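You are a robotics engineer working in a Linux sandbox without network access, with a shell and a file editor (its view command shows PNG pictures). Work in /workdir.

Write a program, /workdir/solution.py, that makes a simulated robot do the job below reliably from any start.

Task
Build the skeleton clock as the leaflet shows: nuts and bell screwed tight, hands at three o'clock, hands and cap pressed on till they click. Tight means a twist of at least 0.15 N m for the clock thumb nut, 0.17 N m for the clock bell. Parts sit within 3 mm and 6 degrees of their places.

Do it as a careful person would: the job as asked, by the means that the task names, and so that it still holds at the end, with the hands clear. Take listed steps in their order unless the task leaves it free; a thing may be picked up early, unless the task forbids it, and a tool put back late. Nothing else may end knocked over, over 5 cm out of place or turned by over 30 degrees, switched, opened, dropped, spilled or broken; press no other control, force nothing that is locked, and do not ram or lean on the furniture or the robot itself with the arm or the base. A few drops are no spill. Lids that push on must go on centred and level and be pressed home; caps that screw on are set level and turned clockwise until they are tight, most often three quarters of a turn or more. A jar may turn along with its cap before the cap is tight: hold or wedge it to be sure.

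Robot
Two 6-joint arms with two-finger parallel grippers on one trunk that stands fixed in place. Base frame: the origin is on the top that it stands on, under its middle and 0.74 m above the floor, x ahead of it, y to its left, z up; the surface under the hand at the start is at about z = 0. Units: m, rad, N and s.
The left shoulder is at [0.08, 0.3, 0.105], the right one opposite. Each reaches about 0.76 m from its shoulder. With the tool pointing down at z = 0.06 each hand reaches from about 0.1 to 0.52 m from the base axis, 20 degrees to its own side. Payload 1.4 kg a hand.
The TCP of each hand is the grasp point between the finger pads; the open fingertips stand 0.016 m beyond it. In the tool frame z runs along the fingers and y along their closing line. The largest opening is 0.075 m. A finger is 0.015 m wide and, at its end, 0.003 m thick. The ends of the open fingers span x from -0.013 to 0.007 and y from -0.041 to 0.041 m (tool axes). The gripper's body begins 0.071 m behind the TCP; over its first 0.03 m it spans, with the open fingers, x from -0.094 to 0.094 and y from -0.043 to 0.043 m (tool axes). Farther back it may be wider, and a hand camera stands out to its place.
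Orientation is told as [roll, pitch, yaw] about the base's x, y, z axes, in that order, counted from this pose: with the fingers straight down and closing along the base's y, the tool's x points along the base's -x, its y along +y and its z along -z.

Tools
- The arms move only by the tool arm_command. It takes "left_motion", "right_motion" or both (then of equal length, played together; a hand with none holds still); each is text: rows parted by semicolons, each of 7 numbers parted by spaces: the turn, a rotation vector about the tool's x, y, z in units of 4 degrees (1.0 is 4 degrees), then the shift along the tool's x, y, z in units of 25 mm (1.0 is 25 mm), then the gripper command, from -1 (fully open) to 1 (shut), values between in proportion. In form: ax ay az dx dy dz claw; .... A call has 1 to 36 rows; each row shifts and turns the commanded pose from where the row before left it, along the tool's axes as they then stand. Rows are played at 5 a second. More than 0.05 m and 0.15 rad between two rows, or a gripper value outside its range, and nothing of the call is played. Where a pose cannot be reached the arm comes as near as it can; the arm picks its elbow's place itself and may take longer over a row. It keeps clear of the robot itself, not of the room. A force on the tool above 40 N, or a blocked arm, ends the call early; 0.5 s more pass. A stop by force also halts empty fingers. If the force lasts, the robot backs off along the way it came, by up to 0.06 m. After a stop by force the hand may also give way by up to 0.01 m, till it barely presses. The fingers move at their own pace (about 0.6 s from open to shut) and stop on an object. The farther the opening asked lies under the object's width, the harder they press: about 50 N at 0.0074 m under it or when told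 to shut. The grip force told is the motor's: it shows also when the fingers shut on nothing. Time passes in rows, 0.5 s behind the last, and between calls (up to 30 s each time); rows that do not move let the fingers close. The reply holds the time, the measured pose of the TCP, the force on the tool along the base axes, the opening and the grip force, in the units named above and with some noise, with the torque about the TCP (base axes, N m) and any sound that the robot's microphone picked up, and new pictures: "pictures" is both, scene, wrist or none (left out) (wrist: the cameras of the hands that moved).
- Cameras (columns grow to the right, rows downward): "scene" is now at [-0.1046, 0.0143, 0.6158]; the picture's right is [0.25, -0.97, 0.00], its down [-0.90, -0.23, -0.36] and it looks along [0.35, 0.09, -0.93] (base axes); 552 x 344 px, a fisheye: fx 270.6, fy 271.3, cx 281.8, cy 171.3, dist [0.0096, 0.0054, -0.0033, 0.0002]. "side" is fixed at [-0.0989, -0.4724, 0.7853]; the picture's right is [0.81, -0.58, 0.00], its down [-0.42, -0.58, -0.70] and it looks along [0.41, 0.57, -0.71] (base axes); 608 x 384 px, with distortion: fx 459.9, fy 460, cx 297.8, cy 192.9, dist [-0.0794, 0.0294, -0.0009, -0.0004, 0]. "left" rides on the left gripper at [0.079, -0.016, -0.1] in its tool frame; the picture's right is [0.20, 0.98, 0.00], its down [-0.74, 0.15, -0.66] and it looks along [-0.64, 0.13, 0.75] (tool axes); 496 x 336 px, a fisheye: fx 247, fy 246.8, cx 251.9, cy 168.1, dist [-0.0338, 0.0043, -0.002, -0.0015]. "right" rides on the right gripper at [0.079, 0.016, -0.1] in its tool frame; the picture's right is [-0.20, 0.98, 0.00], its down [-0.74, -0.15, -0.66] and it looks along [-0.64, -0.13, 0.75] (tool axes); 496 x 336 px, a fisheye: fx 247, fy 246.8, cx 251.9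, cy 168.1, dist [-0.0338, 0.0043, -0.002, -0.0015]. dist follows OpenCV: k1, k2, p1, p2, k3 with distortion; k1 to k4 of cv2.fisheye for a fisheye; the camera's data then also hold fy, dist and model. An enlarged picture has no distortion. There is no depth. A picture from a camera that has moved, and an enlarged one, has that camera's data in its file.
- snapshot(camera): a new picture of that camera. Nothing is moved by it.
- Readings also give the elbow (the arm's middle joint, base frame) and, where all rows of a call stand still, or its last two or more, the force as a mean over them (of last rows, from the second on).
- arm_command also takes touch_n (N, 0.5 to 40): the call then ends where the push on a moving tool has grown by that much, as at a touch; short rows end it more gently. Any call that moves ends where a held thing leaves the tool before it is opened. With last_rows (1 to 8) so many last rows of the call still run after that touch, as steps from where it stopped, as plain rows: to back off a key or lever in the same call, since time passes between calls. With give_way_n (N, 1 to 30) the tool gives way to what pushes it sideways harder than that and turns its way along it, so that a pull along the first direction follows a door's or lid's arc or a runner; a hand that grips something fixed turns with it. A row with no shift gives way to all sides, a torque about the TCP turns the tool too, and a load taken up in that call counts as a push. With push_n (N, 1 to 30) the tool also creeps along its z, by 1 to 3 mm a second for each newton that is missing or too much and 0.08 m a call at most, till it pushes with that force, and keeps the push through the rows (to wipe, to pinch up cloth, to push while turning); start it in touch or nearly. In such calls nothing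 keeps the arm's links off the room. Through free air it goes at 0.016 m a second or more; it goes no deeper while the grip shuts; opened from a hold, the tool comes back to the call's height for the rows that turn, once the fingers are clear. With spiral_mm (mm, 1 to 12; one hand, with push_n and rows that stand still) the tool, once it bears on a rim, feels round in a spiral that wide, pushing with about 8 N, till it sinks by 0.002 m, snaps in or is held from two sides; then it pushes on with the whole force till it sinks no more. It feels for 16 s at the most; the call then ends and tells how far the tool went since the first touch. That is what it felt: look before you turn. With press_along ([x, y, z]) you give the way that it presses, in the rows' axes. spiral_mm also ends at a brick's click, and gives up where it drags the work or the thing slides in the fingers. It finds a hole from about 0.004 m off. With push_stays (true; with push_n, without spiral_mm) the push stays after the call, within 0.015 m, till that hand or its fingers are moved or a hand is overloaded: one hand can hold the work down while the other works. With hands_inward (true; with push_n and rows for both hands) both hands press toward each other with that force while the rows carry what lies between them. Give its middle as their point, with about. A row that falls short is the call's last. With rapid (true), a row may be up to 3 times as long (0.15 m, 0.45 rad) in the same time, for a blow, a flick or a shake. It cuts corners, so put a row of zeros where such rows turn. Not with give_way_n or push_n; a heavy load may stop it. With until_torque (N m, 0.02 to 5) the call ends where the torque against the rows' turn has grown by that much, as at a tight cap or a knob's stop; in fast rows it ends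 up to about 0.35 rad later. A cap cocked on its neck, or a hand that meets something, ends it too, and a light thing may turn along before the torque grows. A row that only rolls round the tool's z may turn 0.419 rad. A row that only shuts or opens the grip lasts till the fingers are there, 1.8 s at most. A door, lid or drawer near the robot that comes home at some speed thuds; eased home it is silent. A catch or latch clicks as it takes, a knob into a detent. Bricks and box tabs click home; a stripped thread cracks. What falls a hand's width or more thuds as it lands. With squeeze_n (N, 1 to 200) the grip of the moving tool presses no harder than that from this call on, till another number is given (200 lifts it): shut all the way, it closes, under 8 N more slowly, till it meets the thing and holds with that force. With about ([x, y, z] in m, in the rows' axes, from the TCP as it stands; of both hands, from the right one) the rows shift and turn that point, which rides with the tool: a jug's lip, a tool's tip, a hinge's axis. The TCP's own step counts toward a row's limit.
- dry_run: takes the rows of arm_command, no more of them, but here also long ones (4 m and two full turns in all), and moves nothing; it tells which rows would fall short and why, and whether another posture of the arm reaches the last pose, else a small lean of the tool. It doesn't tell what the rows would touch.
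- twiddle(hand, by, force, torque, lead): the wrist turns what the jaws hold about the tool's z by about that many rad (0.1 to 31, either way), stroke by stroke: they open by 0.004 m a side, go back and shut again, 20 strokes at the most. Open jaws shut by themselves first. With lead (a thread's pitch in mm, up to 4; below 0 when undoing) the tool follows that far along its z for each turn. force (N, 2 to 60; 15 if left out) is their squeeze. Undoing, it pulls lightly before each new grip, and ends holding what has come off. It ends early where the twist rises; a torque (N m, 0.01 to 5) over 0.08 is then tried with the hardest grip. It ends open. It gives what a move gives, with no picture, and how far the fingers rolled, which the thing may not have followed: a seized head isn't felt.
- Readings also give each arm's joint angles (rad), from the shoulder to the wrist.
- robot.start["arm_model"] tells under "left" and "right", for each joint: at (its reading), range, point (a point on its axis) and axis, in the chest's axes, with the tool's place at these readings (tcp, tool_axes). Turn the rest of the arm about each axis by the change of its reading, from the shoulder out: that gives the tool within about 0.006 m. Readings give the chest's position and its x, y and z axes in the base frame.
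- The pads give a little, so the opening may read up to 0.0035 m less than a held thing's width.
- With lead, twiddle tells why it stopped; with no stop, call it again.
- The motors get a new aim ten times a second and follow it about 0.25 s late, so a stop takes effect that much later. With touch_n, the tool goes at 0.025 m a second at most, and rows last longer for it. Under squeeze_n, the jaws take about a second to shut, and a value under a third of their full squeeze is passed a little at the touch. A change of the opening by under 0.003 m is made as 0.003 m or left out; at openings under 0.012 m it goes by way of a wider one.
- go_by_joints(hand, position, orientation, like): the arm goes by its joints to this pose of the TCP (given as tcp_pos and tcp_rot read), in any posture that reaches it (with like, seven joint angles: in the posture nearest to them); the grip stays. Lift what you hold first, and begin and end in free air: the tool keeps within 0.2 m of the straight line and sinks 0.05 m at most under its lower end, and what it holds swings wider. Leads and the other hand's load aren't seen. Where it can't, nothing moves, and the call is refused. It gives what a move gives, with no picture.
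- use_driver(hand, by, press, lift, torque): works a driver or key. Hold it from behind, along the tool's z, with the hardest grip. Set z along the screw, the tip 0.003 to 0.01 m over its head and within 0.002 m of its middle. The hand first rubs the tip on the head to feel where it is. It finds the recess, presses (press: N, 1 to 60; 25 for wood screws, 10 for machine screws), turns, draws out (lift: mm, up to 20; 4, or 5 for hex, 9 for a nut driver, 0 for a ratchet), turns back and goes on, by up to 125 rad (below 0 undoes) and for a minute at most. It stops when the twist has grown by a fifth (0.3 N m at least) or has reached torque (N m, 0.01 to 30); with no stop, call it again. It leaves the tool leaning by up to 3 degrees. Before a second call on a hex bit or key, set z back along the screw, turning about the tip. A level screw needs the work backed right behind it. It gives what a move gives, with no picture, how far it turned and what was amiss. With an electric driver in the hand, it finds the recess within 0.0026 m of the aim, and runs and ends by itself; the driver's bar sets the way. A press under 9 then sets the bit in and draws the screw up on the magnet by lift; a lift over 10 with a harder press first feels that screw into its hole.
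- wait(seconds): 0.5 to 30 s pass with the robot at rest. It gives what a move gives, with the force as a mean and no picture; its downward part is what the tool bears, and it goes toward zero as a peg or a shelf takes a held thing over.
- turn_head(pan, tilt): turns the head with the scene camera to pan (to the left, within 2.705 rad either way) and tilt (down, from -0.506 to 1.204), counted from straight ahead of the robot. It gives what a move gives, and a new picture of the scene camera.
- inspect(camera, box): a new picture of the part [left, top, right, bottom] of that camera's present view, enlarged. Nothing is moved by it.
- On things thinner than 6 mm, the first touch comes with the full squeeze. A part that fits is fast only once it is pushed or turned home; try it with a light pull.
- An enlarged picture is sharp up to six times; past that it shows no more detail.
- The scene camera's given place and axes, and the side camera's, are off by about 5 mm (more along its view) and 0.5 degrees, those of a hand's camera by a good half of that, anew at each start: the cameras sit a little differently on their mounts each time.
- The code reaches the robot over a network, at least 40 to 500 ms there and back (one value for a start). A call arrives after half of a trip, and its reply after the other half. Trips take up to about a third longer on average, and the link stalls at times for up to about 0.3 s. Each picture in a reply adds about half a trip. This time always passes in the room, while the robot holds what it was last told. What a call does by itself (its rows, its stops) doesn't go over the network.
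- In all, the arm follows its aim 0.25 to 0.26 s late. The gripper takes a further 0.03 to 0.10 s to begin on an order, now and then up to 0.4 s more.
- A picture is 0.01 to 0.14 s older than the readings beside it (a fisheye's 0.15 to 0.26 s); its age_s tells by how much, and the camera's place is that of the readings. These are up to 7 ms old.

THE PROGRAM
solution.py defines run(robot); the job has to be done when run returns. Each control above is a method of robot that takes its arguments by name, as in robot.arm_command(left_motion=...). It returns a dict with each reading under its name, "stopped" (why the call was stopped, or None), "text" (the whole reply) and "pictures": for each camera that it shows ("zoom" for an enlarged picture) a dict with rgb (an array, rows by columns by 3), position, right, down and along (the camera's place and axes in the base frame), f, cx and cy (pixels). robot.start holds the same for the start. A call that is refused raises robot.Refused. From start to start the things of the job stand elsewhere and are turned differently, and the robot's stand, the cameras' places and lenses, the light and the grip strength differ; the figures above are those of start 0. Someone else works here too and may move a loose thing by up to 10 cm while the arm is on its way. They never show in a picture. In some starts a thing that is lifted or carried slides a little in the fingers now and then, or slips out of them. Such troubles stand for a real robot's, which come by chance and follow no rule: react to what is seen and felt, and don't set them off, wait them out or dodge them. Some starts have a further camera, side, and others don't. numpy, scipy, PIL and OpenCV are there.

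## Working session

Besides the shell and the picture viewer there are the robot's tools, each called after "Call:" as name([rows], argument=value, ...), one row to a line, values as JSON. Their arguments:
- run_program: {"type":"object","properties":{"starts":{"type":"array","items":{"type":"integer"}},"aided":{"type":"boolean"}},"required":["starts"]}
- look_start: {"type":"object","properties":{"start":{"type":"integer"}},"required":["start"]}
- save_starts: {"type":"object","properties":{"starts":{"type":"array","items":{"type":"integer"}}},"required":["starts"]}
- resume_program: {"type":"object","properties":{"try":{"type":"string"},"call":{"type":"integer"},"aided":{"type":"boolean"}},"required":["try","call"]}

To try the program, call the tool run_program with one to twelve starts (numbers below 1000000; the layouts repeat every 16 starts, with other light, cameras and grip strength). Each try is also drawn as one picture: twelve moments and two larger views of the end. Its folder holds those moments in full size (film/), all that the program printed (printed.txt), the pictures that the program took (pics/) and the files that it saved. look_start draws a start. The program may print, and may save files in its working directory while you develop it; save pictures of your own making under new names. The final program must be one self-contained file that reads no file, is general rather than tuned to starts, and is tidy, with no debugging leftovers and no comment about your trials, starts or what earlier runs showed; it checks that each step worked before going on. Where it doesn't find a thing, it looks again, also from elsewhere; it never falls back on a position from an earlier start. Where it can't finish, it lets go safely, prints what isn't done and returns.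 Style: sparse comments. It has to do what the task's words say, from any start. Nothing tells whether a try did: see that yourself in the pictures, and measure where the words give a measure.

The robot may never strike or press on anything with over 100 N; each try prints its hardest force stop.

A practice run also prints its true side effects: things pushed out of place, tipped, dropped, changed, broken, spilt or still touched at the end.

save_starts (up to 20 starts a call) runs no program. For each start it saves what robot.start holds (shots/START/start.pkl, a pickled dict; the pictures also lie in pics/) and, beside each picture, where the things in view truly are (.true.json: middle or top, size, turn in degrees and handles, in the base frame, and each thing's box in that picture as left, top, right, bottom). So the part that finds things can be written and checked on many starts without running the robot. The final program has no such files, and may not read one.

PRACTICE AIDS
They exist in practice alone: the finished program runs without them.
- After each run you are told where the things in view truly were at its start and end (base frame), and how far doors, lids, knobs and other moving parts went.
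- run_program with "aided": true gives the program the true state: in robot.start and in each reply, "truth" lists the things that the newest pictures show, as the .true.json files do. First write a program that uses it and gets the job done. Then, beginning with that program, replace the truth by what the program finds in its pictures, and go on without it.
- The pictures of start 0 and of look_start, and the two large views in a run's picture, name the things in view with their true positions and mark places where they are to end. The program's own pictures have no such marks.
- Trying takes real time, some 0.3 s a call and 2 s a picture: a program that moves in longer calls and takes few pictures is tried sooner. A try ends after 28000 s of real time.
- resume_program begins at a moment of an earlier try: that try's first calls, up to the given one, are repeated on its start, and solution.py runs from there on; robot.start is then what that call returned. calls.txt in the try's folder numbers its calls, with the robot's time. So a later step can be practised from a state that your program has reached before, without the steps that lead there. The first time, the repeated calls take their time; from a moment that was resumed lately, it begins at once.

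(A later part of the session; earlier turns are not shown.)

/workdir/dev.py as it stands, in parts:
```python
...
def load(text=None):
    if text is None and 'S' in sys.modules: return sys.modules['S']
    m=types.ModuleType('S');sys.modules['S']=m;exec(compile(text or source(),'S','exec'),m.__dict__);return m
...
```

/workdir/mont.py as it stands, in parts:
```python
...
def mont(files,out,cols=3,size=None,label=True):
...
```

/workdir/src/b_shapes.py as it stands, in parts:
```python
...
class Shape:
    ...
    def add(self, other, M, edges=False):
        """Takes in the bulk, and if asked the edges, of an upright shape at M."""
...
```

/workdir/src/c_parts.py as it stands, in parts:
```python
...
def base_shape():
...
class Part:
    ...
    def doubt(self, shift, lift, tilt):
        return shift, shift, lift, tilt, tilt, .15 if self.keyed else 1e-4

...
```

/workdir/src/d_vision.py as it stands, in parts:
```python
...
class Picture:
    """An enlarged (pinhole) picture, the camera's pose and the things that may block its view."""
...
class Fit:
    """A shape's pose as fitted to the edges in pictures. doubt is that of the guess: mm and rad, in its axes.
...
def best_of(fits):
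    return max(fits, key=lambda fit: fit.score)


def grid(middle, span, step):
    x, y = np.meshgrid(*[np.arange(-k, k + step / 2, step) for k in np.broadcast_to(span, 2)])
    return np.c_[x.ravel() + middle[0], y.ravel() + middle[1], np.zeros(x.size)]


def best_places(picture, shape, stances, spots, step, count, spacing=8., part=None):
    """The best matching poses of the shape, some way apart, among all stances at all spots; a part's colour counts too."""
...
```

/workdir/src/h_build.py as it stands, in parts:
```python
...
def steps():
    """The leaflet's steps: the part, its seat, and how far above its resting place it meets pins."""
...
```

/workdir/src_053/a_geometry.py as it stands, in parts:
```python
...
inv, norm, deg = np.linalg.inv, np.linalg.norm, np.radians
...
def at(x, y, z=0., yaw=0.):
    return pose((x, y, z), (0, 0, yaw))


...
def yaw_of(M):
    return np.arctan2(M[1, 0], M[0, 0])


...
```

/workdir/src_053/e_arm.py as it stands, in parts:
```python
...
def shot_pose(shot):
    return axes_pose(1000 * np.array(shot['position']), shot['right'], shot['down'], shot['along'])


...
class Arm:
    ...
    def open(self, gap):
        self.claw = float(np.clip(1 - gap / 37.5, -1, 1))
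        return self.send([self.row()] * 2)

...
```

View /workdir/v/a.png

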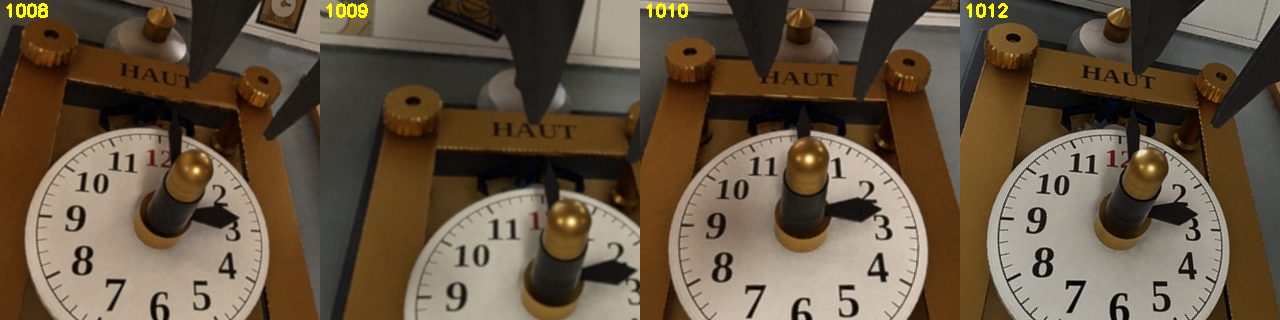

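```bash
cd /workdir; cat fin.py; ls -d */ 
```

```text
"""independent end check from a try's own pictures: python fin.py RUNDIR... -> v/a.png and measures"""
import dev,numpy as np,glob,json,cv2,sys,mont
S=dev.load();steps=S.steps();clock=S.base_shape()
for p,M,*_ in steps[:16]: clock.add(p.shape,M,edges=True)
def job(run):
    fs=sorted(glob.glob(f'runs/{run}/pics/*_zoom.json'),key=lambda f:int(f.split('/')[-1].split('_')[0]))
    shot=json.load(open(fs[-2]));shot['rgb']=cv2.imread(fs[-2][:-4]+'png')[...,::-1].copy();p=S.Picture(shot,S.shot_pose(shot))
    fits=[]
    for y in 130,230:
        st=[S.at(0,0,25+z,a) for z in range(-20,21,5) for a in(-.08,-.04,0,.04,.08)]
        fits+=[S.Fit(clock,M,[p],(15,15,15,.08,.08,.08),4) for _,M in S.best_places(p,clock,st,S.grid((295,y),36,3),3,3)]
    B=max(fits,key=lambda f:f.score*min(f.count/1500,1)).pose
    for r in 3,1: f=S.Fit(clock,B,[p],(5,5,5,.04,.04,.04),r);B=f.pose
    out='%s clock %.2f'%(run,f.score);items=[]
    for part,M,*_ in steps[14:]:
        f=S.best_of(S.Fit(part.shape,B@M@S.at(0,0,0,a),[p],part.doubt(1,1.5,.02),1.5,[(clock,B)]*(part is S.BELL)) for a in((-.1,0,.1) if part.keyed else(0,)));off=S.inv(B@M)@f.pose
        out+=' | %s %.2f/%d dz%+.1f'%(part.name[:4],f.score,f.count,off[2,3])+(' %+.1f°'%np.degrees(S.yaw_of(off)))*part.keyed
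    c=p.pixels(S.carry(S.inv(p.camera)@B,(30,0,50)));u=p.pixels(S.carry(S.inv(p.camera)@B,(80,0,50)))-c
    A=cv2.getRotationMatrix2D(tuple(c),np.degrees(np.arctan2(u[1],u[0]))+90,80/np.hypot(*u));A[:,2]+=160-c
    im=cv2.warpAffine(shot['rgb'],A,(320,320),flags=cv2.INTER_AREA);cv2.putText(im,run[9:],(4,16),0,.55,(255,255,0),2)
    return out,im
if __name__=='__main__':
    from multiprocessing import Pool
    r=Pool(2).map(job,sys.argv[1:]);print('\n'.join(x[0] for x in r));mont.mont([x[1] for x in r],'v/a.png',4,320)
__pycache__/
pics/
runs/
shots/
src/
src_041/
src_043/
src_044/
src_048/
src_051/
src_052/
src_053/
src_ctx6/
start0/
v/
```

```bash
cd /workdir; export OMP_NUM_THREADS=1 OPENBLAS_NUM_THREADS=1; ls runs/057_start1009 runs/057_start1009/film; ls runs/057_start1009/pics | sort -n | tail -8; cat runs/057_start1009/printed.txt | tail -30
cat > fin2.py <<'E'
import dev,numpy as np,glob,json,cv2,sys,mont
S=dev.load();steps=S.steps();clock=S.base_shape()
for p,M,*_ in steps[:16]: clock.add(p.shape,M,edges=True)
def job(a):
    run,k=a
    fs=sorted(glob.glob(f'runs/{run}/pics/*_zoom.json'),key=lambda f:int(f.split('/')[-1].split('_')[0]))
    shot=json.load(open(fs[k]));shot['rgb']=cv2.imread(fs[k][:-4]+'png')[...,::-1].copy();p=S.Picture(shot,S.shot_pose(shot))
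    fits=[]
    for y in 130,230:
        st=[S.at(0,0,25+z,a) for z in range(-20,21,5) for a in(-.08,-.04,0,.04,.08)]
        fits+=[S.Fit(clock,M,[p],(15,15,15,.08,.08,.08),4) for _,M in S.best_places(p,clock,st,S.grid((295,y),48,3),8,3)]
    B=max(fits,key=lambda f:f.score*min(f.count/1500,1)).pose
    for r in 3,1: f=S.Fit(clock,B,[p],(5,5,5,.04,.04,.04),r);B=f.pose
    out='%s %s clock %.2f'%(run,fs[k].split('/')[-1],f.score)
    for part,M,*_ in steps[14:]:
        f=S.best_of(S.Fit(part.shape,B@M@S.at(0,0,0,a),[p],part.doubt(1,1.5,.02),1.5,[(clock,B)]*(part is S.BELL)) for a in((-.05,0,.05) if part.keyed else(0,)));off=S.inv(B@M)@f.pose
        out+=' | %s %.2f/%d dz%+.1f'%(part.name[:4],f.score,f.count,off[2,3])+(' %+.1f°'%np.degrees(S.yaw_of(off)))*part.keyed
    return out,shot['rgb']
if __name__=='__main__':
    from multiprocessing import Pool
    r=Pool(2).map(job,[(x,k) for x in sys.argv[1:] for k in(-3,-2,-1)]);print('\n'.join(x[0] for x in r));mont.mont([x[1] for x in r],'v/a.png',3,420)
E
python fin2.py 057_start1009 2>&1 | tail
```

```text
runs/057_start1009:
calls.txt
film
film.png
pics
printed.txt
solution.py

runs/057_start1009/film:
00_0s.png
01_75s.png
02_128s.png
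03_246s.png
04_407s.png
05_691s.png
06_857s.png
07_1185s.png
08_1467s.png
09_2008s.png
10_2348s.png
11_2621s.png
1571_zoom.json
1571_zoom.png
1573_zoom.json
1573_zoom.png
1587_zoom.json
1587_zoom.png
1588_zoom.json
1588_zoom.png
Done: the barrel.
Done: the brass wheel.
Done: the copper wheel.
Done: the escape wheel.
Done: the anchor.
Done: the pillar.
Done: the pillar.
Done: the pillar.
Done: the pillar.
Done: the front plate.
The thumb nut has taken a twist of 0.30 N m.
Done: the thumb nut.
The thumb nut has taken a twist of 0.26 N m.
Done: the thumb nut.
The thumb nut has taken a twist of 0.29 N m.
Done: the thumb nut.
The thumb nut has taken a twist of 0.33 N m.
Done: the thumb nut.
The bell has taken a twist of 0.29 N m.
Done: the bell.
Trying again: there is no clear way.
Done: the dial.
Done: the hour hand.
Done: the minute hand.
Done: the cap.
The clock is built.
057_start1009 1573_zoom.json clock 0.45 | bell 0.00/0 dz+0.0 | dial 0.65/215 dz+0.4 -0.3° | hour 0.51/224 dz+1.8 +1.8° | minu 0.53/238 dz+0.2 +0.5° | cap 0.66/124 dz+0.3
057_start1009 1587_zoom.json clock 0.57 | bell 0.43/271 dz+0.6 | dial 0.79/502 dz+0.3 -0.3° | hour 0.61/223 dz+0.4 +3.2° | minu 0.53/242 dz+0.2 +0.2° | cap 0.80/123 dz-0.2
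057_start1009 1588_zoom.json clock 0.55 | bell 0.00/0 dz+0.0 | dial 0.74/258 dz+0.3 -0.5° | hour 0.51/222 dz+1.1 +1.7° | minu 0.51/242 dz-0.3 +0.6° | cap 0.82/123 dz+1.0
```

View /workdir/v/a.png

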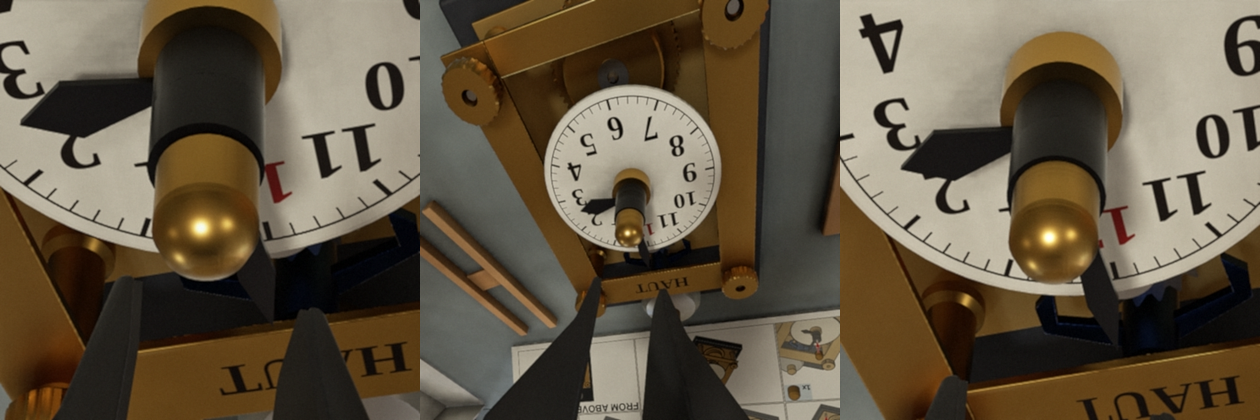

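```bash
cd /workdir; export OMP_NUM_THREADS=1 OPENBLAS_NUM_THREADS=1; sed -i "s#'v/a.png'#'v/b.png'#" fin2.py; python fin2.py 057_start1010 2>&1 | tail -3
```

```text
057_start1010 1522_zoom.json clock 0.27 | bell 0.00/0 dz+0.0 | dial 0.25/244 dz+0.1 +1.1° | hour 0.22/225 dz+0.4 +4.6° | minu 0.41/239 dz+1.7 -1.9° | cap 0.34/123 dz-0.7
057_start1010 1534_zoom.json clock 0.60 | bell 0.63/286 dz+0.5 | dial 0.82/502 dz+0.3 +0.3° | hour 0.65/224 dz+0.6 +1.7° | minu 0.61/240 dz-0.1 +0.1° | cap 0.86/123 dz+0.2
057_start1010 1535_zoom.json clock 0.16 | bell 0.00/0 dz+0.0 | dial 0.20/340 dz-0.2 -3.9° | hour 0.23/223 dz+0.8 -2.0° | minu 0.28/244 dz+0.1 +2.0° | cap 0.39/123 dz+0.3
```

Call:
run_program(starts=[1013,1014,1015,1019])

```text
start 1013: the program ran to its end; ended at 3380 s after 1813 calls; force stops 0; side effects: none; picture: runs/058_start1013/film.png
truly, at the start (base frame, m): spring barrel middle [0.274, 0.519, 0.008], turned 80.0 degrees; large brass wheel middle [0.174, 0.284, 0.017], turned -20.0 degrees; copper wheel middle [0.122, 0.411, 0.019], turned -8.0 degrees; steel escape wheel middle [0.539, 0.474, 0.021], turned 23.0 degrees; blue anchor middle [0.277, 0.368, 0.031], turned -56.0 degrees; clock pillar middle [0.349, 0.59, 0.022], turned -111.0 degrees; clock pillar middle [0.353, 0.409, 0.032], turned -94.0 degrees; clock pillar middle [0.437, 0.302, 0.032], turned -4.0 degrees; clock pillar middle [0.381, 0.541, 0.022], turned -10.0 degrees; front plate middle [0.38, -0.055, 0.014], turned -90.0 degrees; enamel clock face middle [0.424, -0.231, 0.015], turned -102.0 degrees; clock thumb nut middle [0.094, 0.131, 0.007], turned 161.0 degrees; clock thumb nut middle [0.174, -0.079, 0.007], turned 45.0 degrees; clock thumb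 nut middle [0.204, -0.139, 0.007], turned -9.0 degrees; clock thumb nut middle [0.144, -0.13, 0.007], turned 125.0 degrees; short hour hand middle [0.206, -0.209, 0.005], turned -109.0 degrees
truly, at the end (base frame, m): spring barrel middle [0.252, 0.13, 0.033], turned -41.0 degrees; large brass wheel middle [0.295, 0.13, 0.042], turned 56.0 degrees; copper wheel middle [0.322, 0.103, 0.044], turned 174.0 degrees; steel escape wheel middle [0.343, 0.13, 0.046], turned -37.0 degrees; blue anchor middle [0.368, 0.13, 0.046], turned -90.0 degrees; clock pillar middle [0.23, 0.185, 0.047], turned -142.0 degrees; clock pillar middle [0.38, 0.075, 0.047], turned 129.0 degrees; clock pillar middle [0.38, 0.185, 0.047], turned -68.0 degrees; clock pillar middle [0.23, 0.075, 0.047], turned -114.0 degrees; front plate middle [0.304, 0.13, 0.07], turned -90.0 degrees; enamel clock face middle [0.294, 0.13, 0.074], turned -90.0 degrees; clock thumb nut middle [0.38, 0.075, 0.079], turned 158.0 degrees; clock thumb nut middle [0.38, 0.185, 0.079], turned 78.0 degrees; clock thumb nut middle [0.23, 0.185, 0.079], turned 83.0 degrees; clock thumb nut middle [0.23, 0.075, 0.079], turned -171.0 degrees; short hour hand middle [0.295, 0.119, 0.088], turned -87.0 degrees
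Done: the barrel.
Done: the brass wheel.
Trying again: the copper wheel is not where it was.
Done: the copper wheel.
Done: the escape wheel.
Done: the anchor.
Done: the pillar.
Trying again: the pillar has slipped from the fingers.
Done: the pillar.
Done: the pillar.
Done: the pillar.
Done: the front plate.
The thumb nut has taken a twist of 0.26 N m.
Done: the thumb nut.
The thumb nut has taken a twist of 0.24 N m.
Done: the thumb nut.
The thumb nut has taken a twist of 0.25 N m.
Done: the thumb nut.
The thumb nut has taken a twist of 0.24 N m.
Done: the thumb nut.
Trying again: the bell has slipped from the fingers.
The bell has taken a twist of 0.24 N m.
Done: the bell.
Done: the dial.
Done: the hour hand.
Done: the minute hand.
Searching for the cap.
Done: the cap.
The clock is built.

start 1014: the program ran to its end; ended at 2983 s after 1661 calls; force stops 0; side effects: none; picture: runs/058_start1014/film.png
truly, at the start (base frame, m): spring barrel middle [0.367, 0.535, 0.008], turned 173.0 degrees; large brass wheel middle [0.467, 0.405, 0.017], turned 83.0 degrees; copper wheel middle [0.453, 0.318, 0.019], turned -136.0 degrees; steel escape wheel middle [0.258, 0.518, 0.021], turned -83.0 degrees; blue anchor middle [0.112, 0.467, 0.021], turned -16.0 degrees; clock pillar middle [0.037, 0.467, 0.022], turned -33.0 degrees; clock pillar middle [0.145, 0.201, 0.022], turned 55.0 degrees; clock pillar middle [0.35, 0.312, 0.032], turned 131.0 degrees; clock pillar middle [0.272, 0.251, 0.032], turned -31.0 degrees; front plate middle [0.381, -0.047, 0.014], turned -87.0 degrees; enamel clock face middle [0.414, -0.248, 0.015], turned -84.0 degrees; clock thumb nut middle [0.115, 0.032, 0.007], turned 43.0 degrees; clock thumb nut middle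 [0.164, 0.056, 0.007], turned -147.0 degrees; clock thumb nut middle [0.188, -0.011, 0.007], turned -99.0 degrees; clock thumb nut middle [0.059, -0.071, 0.007], turned 68.0 degrees; short hour hand middle [0.173, -0.119, 0.005], turned -156.0 degrees
truly, at the end (base frame, m): spring barrel middle [0.252, 0.131, 0.033], turned 97.0 degrees; large brass wheel middle [0.295, 0.13, 0.042], turned -38.0 degrees; copper wheel middle [0.322, 0.103, 0.044], turned 85.0 degrees; steel escape wheel middle [0.343, 0.13, 0.046], turned 113.0 degrees; blue anchor middle [0.368, 0.13, 0.046], turned -90.0 degrees; clock pillar middle [0.38, 0.185, 0.047], turned -81.0 degrees; clock pillar middle [0.38, 0.075, 0.047], turned 36.0 degrees; clock pillar middle [0.23, 0.185, 0.047], turned 85.0 degrees; clock pillar middle [0.23, 0.075, 0.047], turned -170.0 degrees; front plate middle [0.304, 0.131, 0.07], turned -90.0 degrees; enamel clock face middle [0.295, 0.131, 0.074], turned -90.0 degrees; clock thumb nut middle [0.38, 0.185, 0.079], turned 46.0 degrees; clock thumb nut middle [0.38, 0.075, 0.079], turned 32.0 degrees; clock thumb nut middle [0.23, 0.075, 0.079], turned -24.0 degrees; clock thumb nut middle [0.23, 0.185, 0.079], turned 97.0 degrees; short hour hand middle [0.296, 0.119, 0.088], turned -87.0 degrees
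Done: the barrel.
Done: the brass wheel.
Done: the copper wheel.
Done: the escape wheel.
Done: the anchor.
Done: the pillar.
Done: the pillar.
Done: the pillar.
Done: the pillar.
Done: the front plate.
The thumb nut has taken a twist of 0.27 N m.
Done: the thumb nut.
The thumb nut has taken a twist of 0.26 N m.
Done: the thumb nut.
The thumb nut has taken a twist of 0.28 N m.
Done: the thumb nut.
The thumb nut has taken a twist of 0.29 N m.
Done: the thumb nut.
The bell has taken a twist of 0.28 N m.
Done: the bell.
Trying again: there is no clear way.
Done: the dial.
Done: the hour hand.
Done: the minute hand.
Done: the cap.
The clock is built.

start 1015: the program ran to its end; ended at 3411 s after 1818 calls; force stops 0; side effects: none; picture: runs/058_start1015/film.png
truly, at the start (base frame, m): spring barrel middle [0.206, 0.618, 0.008], turned 86.0 degrees; large brass wheel middle [0.397, 0.544, 0.027], turned 21.0 degrees; copper wheel middle [0.077, 0.449, 0.019], turned -34.0 degrees; steel escape wheel middle [0.364, 0.375, 0.031], turned 158.0 degrees; blue anchor middle [0.356, 0.098, 0.021], turned -134.0 degrees; clock pillar middle [-0.002, 0.486, 0.022], turned -71.0 degrees; clock pillar middle [0.305, 0.622, 0.022], turned 66.0 degrees; clock pillar middle [0.295, 0.491, 0.032], turned -90.0 degrees; clock pillar middle [0.146, 0.211, 0.022], turned 24.0 degrees; front plate middle [0.39, 0.057, 0.014], turned -91.0 degrees; enamel clock face middle [0.502, -0.087, 0.011], turned -167.0 degrees; clock thumb nut middle [0.22, 0.067, 0.007], turned 143.0 degrees; clock thumb nut middle [0.104, 0.131, 0.007], turned -48.0 degrees; clock thumb nut middle [0.113, -0.01, 0.007], turned -119.0 degrees; clock thumb nut middle [0.227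, 0.017, 0.007], turned 67.0 degrees; short hour hand middle [0.248, -0.084, 0.005], turned 52.0 degrees
truly, at the end (base frame, m): spring barrel middle [0.253, 0.23, 0.033], turned 3.0 degrees; large brass wheel middle [0.295, 0.231, 0.042], turned 7.0 degrees; copper wheel middle [0.322, 0.203, 0.044], turned 107.0 degrees; steel escape wheel middle [0.344, 0.23, 0.046], turned -88.0 degrees; blue anchor middle [0.367, 0.23, 0.046], turned -91.0 degrees; clock pillar middle [0.38, 0.285, 0.047], turned -171.0 degrees; clock pillar middle [0.23, 0.285, 0.047], turned 100.0 degrees; clock pillar middle [0.23, 0.175, 0.047], turned -176.0 degrees; clock pillar middle [0.38, 0.175, 0.047], turned 24.0 degrees; front plate middle [0.306, 0.23, 0.07], turned -90.0 degrees; enamel clock face middle [0.295, 0.23, 0.074], turned -90.0 degrees; clock thumb nut middle [0.38, 0.285, 0.079], turned 122.0 degrees; clock thumb nut middle [0.38, 0.175, 0.079], turned 52.0 degrees; clock thumb nut middle [0.23, 0.175, 0.079], turned -116.0 degrees; clock thumb nut middle [0.23, 0.285, 0.079], turned 53.0 degrees; short hour hand middle [0.295, 0.219, 0.088], turned -88.0 degrees
Done: the barrel.
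Done: the brass wheel.
Done: the copper wheel.
Trying again: the escape wheel is not where it was.
Searching for the escape wheel.
Done: the escape wheel.
Done: the anchor.
Done: the pillar.
Done: the pillar.
Done: the pillar.
Done: the pillar.
Done: the front plate.
Trying again: the clock does not show where it was.
The thumb nut has taken a twist of 0.29 N m.
Done: the thumb nut.
Trying again: the thumb nut has slipped from the fingers.
The thumb nut has taken a twist of 0.30 N m.
Done: the thumb nut.
The thumb nut has taken a twist of 0.21 N m.
Done: the thumb nut.
The thumb nut has taken a twist of 0.32 N m.
Done: the thumb nut.
The bell has taken a twist of 0.24 N m.
Done: the bell.
Done: the dial.
Done: the hour hand.
Done: the minute hand.
Trying again: the cap has turned in the fingers.
Done: the cap.
The clock is built.

start 1019: the program ran to its end; ended at 3270 s after 1537 calls; force stops 0; side effects: none; picture: runs/058_start1019/film.png
truly, at the start (base frame, m): spring barrel middle [0.317, 0.488, 0.018], turned -24.0 degrees; large brass wheel middle [0.4, 0.331, 0.027], turned -140.0 degrees; copper wheel middle [0.271, 0.318, 0.029], turned 60.0 degrees; steel escape wheel middle [0.128, 0.406, 0.021], turned -139.0 degrees; blue anchor middle [0.464, 0.244, 0.021], turned 10.0 degrees; clock pillar middle [0.385, 0.414, 0.032], turned 53.0 degrees; clock pillar middle [0.578, 0.463, 0.022], turned -95.0 degrees; clock pillar middle [0.072, 0.458, 0.022], turned -138.0 degrees; clock pillar middle [0.16, 0.193, 0.022], turned 137.0 degrees; front plate middle [0.388, -0.048, 0.014], turned -83.0 degrees; enamel clock face middle [0.417, -0.252, 0.015], turned -74.0 degrees; clock thumb nut middle [0.114, 0.088, 0.007],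 turned -58.0 degrees; clock thumb nut middle [0.102, 0.033, 0.007], turned 155.0 degrees; clock thumb nut middle [0.162, -0.096, 0.007], turned -98.0 degrees; clock thumb nut middle [0.22, -0.099, 0.007], turned 72.0 degrees; short hour hand middle [0.261, -0.202, 0.005], turned 45.0 degrees
truly, at the end (base frame, m): spring barrel middle [0.253, 0.13, 0.033], turned 110.0 degrees; large brass wheel middle [0.295, 0.13, 0.042], turned 159.0 degrees; copper wheel middle [0.323, 0.103, 0.044], turned 80.0 degrees; steel escape wheel middle [0.344, 0.13, 0.046], turned -64.0 degrees; blue anchor middle [0.368, 0.13, 0.046], turned -90.0 degrees; clock pillar middle [0.23, 0.075, 0.047], turned 53.0 degrees; clock pillar middle [0.23, 0.185, 0.047], turned -125.0 degrees; clock pillar middle [0.38, 0.185, 0.047], turned -127.0 degrees; clock pillar middle [0.38, 0.075, 0.047], turned 128.0 degrees; front plate middle [0.306, 0.13, 0.07], turned -90.0 degrees; enamel clock face middle [0.295, 0.13, 0.074], turned -90.0 degrees; clock thumb nut middle [0.38, 0.075, 0.079], turned -157.0 degrees; clock thumb nut middle [0.38, 0.185, 0.079], turned 97.0 degrees; clock thumb nut middle [0.23, 0.075, 0.079], turned -77.0 degrees; clock thumb nut middle [0.23, 0.185, 0.079], turned 106.0 degrees; short hour hand middle [0.295, 0.119, 0.088], turned -88.0 degrees
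Done: the barrel.
Done: the brass wheel.
Done: the copper wheel.
Done: the escape wheel.
Done: the anchor.
Done: the pillar.
Done: the pillar.
Done: the pillar.
Done: the pillar.
Done: the front plate.
The thumb nut has taken a twist of 0.26 N m.
Done: the thumb nut.
The thumb nut has taken a twist of 0.23 N m.
Done: the thumb nut.
The thumb nut has taken a twist of 0.27 N m.
Done: the thumb nut.
The thumb nut has taken a twist of 0.28 N m.
Done: the thumb nut.
The bell has taken a twist of 0.26 N m.
Done: the bell.
Trying again: there is no clear way.
Done: the dial.
Done: the hour hand.
Done: the minute hand.
Done: the cap.
The clock is built.
```

```bash
cd /workdir; export OMP_NUM_THREADS=1 OPENBLAS_NUM_THREADS=1; sed -i 's/S.grid((295,y),36,3),3,3/S.grid((295,y),48,3),8,3/; s/((-.1,0,.1) if/((-.05,0,.05) if/' fin.py; python fin.py 058_start1013 058_start1014 058_start1015 058_start1019 2>&1 | tail
```

```text
058_start1013 clock 0.65 | bell 0.59/268 dz+0.4 | dial 0.81/503 dz+0.3 -0.1° | hour 0.64/220 dz+1.5 +2.5° | minu 0.60/243 dz+0.7 +0.2° | cap 0.92/124 dz+0.3
058_start1014 clock 0.62 | bell 0.65/266 dz-0.1 | dial 0.80/502 dz+0.1 +0.0° | hour 0.61/220 dz+1.0 +3.6° | minu 0.57/243 dz+0.9 -0.6° | cap 0.87/123 dz+0.0
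058_start1015 clock 0.59 | bell 0.55/278 dz+0.5 | dial 0.76/503 dz+0.2 +0.3° | hour 0.57/224 dz-0.1 +2.0° | minu 0.54/240 dz+0.1 -3.5° | cap 0.70/124 dz-0.0
058_start1019 clock 0.36 | bell 0.42/160 dz-1.5 | dial 0.83/503 dz-0.1 -1.6° | hour 0.66/222 dz+1.0 +5.8° | minu 0.65/245 dz+0.2 +5.0° | cap 0.87/123 dz-0.2
```

View /workdir/v/a.png

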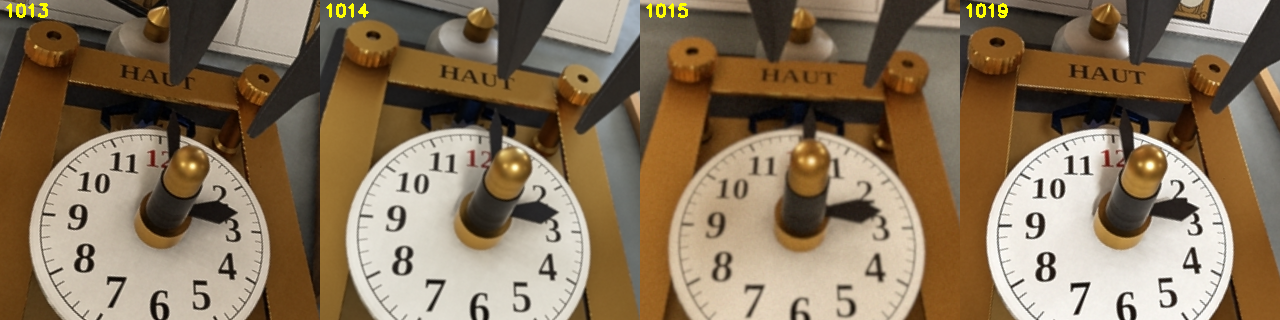

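```bash
cd /workdir; export OMP_NUM_THREADS=1 OPENBLAS_NUM_THREADS=1; python - <<'E'
s=open('fin.py').read()
s=s.replace("    out='%s clock","    fs2=[]\n    for a in np.arange(-.12,.121,.03):\n        B2=B@S.at(0,0,0,a)\n        for r in 4,2,1: f=S.Fit(clock,B2,[p],(5,5,5,.04,.04,.04),r);B2=f.pose\n        fs2.append(f)\n    f=max(fs2,key=lambda f:f.score*min(f.count/1500,1));B=f.pose\n    out='%s clock")
open('fin.py','w').write(s)
E
python fin.py 058_start1019 058_start1015 2>&1 | tail -3
```

```text
058_start1019 clock 0.68 | bell 0.73/254 dz+0.1 | dial 0.83/503 dz+0.3 +0.3° | hour 0.65/222 dz+1.1 +1.6° | minu 0.65/245 dz+0.4 +0.9° | cap 0.88/123 dz+0.1
058_start1015 clock 0.59 | bell 0.56/275 dz+0.5 | dial 0.75/503 dz+0.2 +0.3° | hour 0.56/224 dz-0.2 +1.9° | minu 0.54/240 dz+0.2 -3.5° | cap 0.70/124 dz+0.0
```

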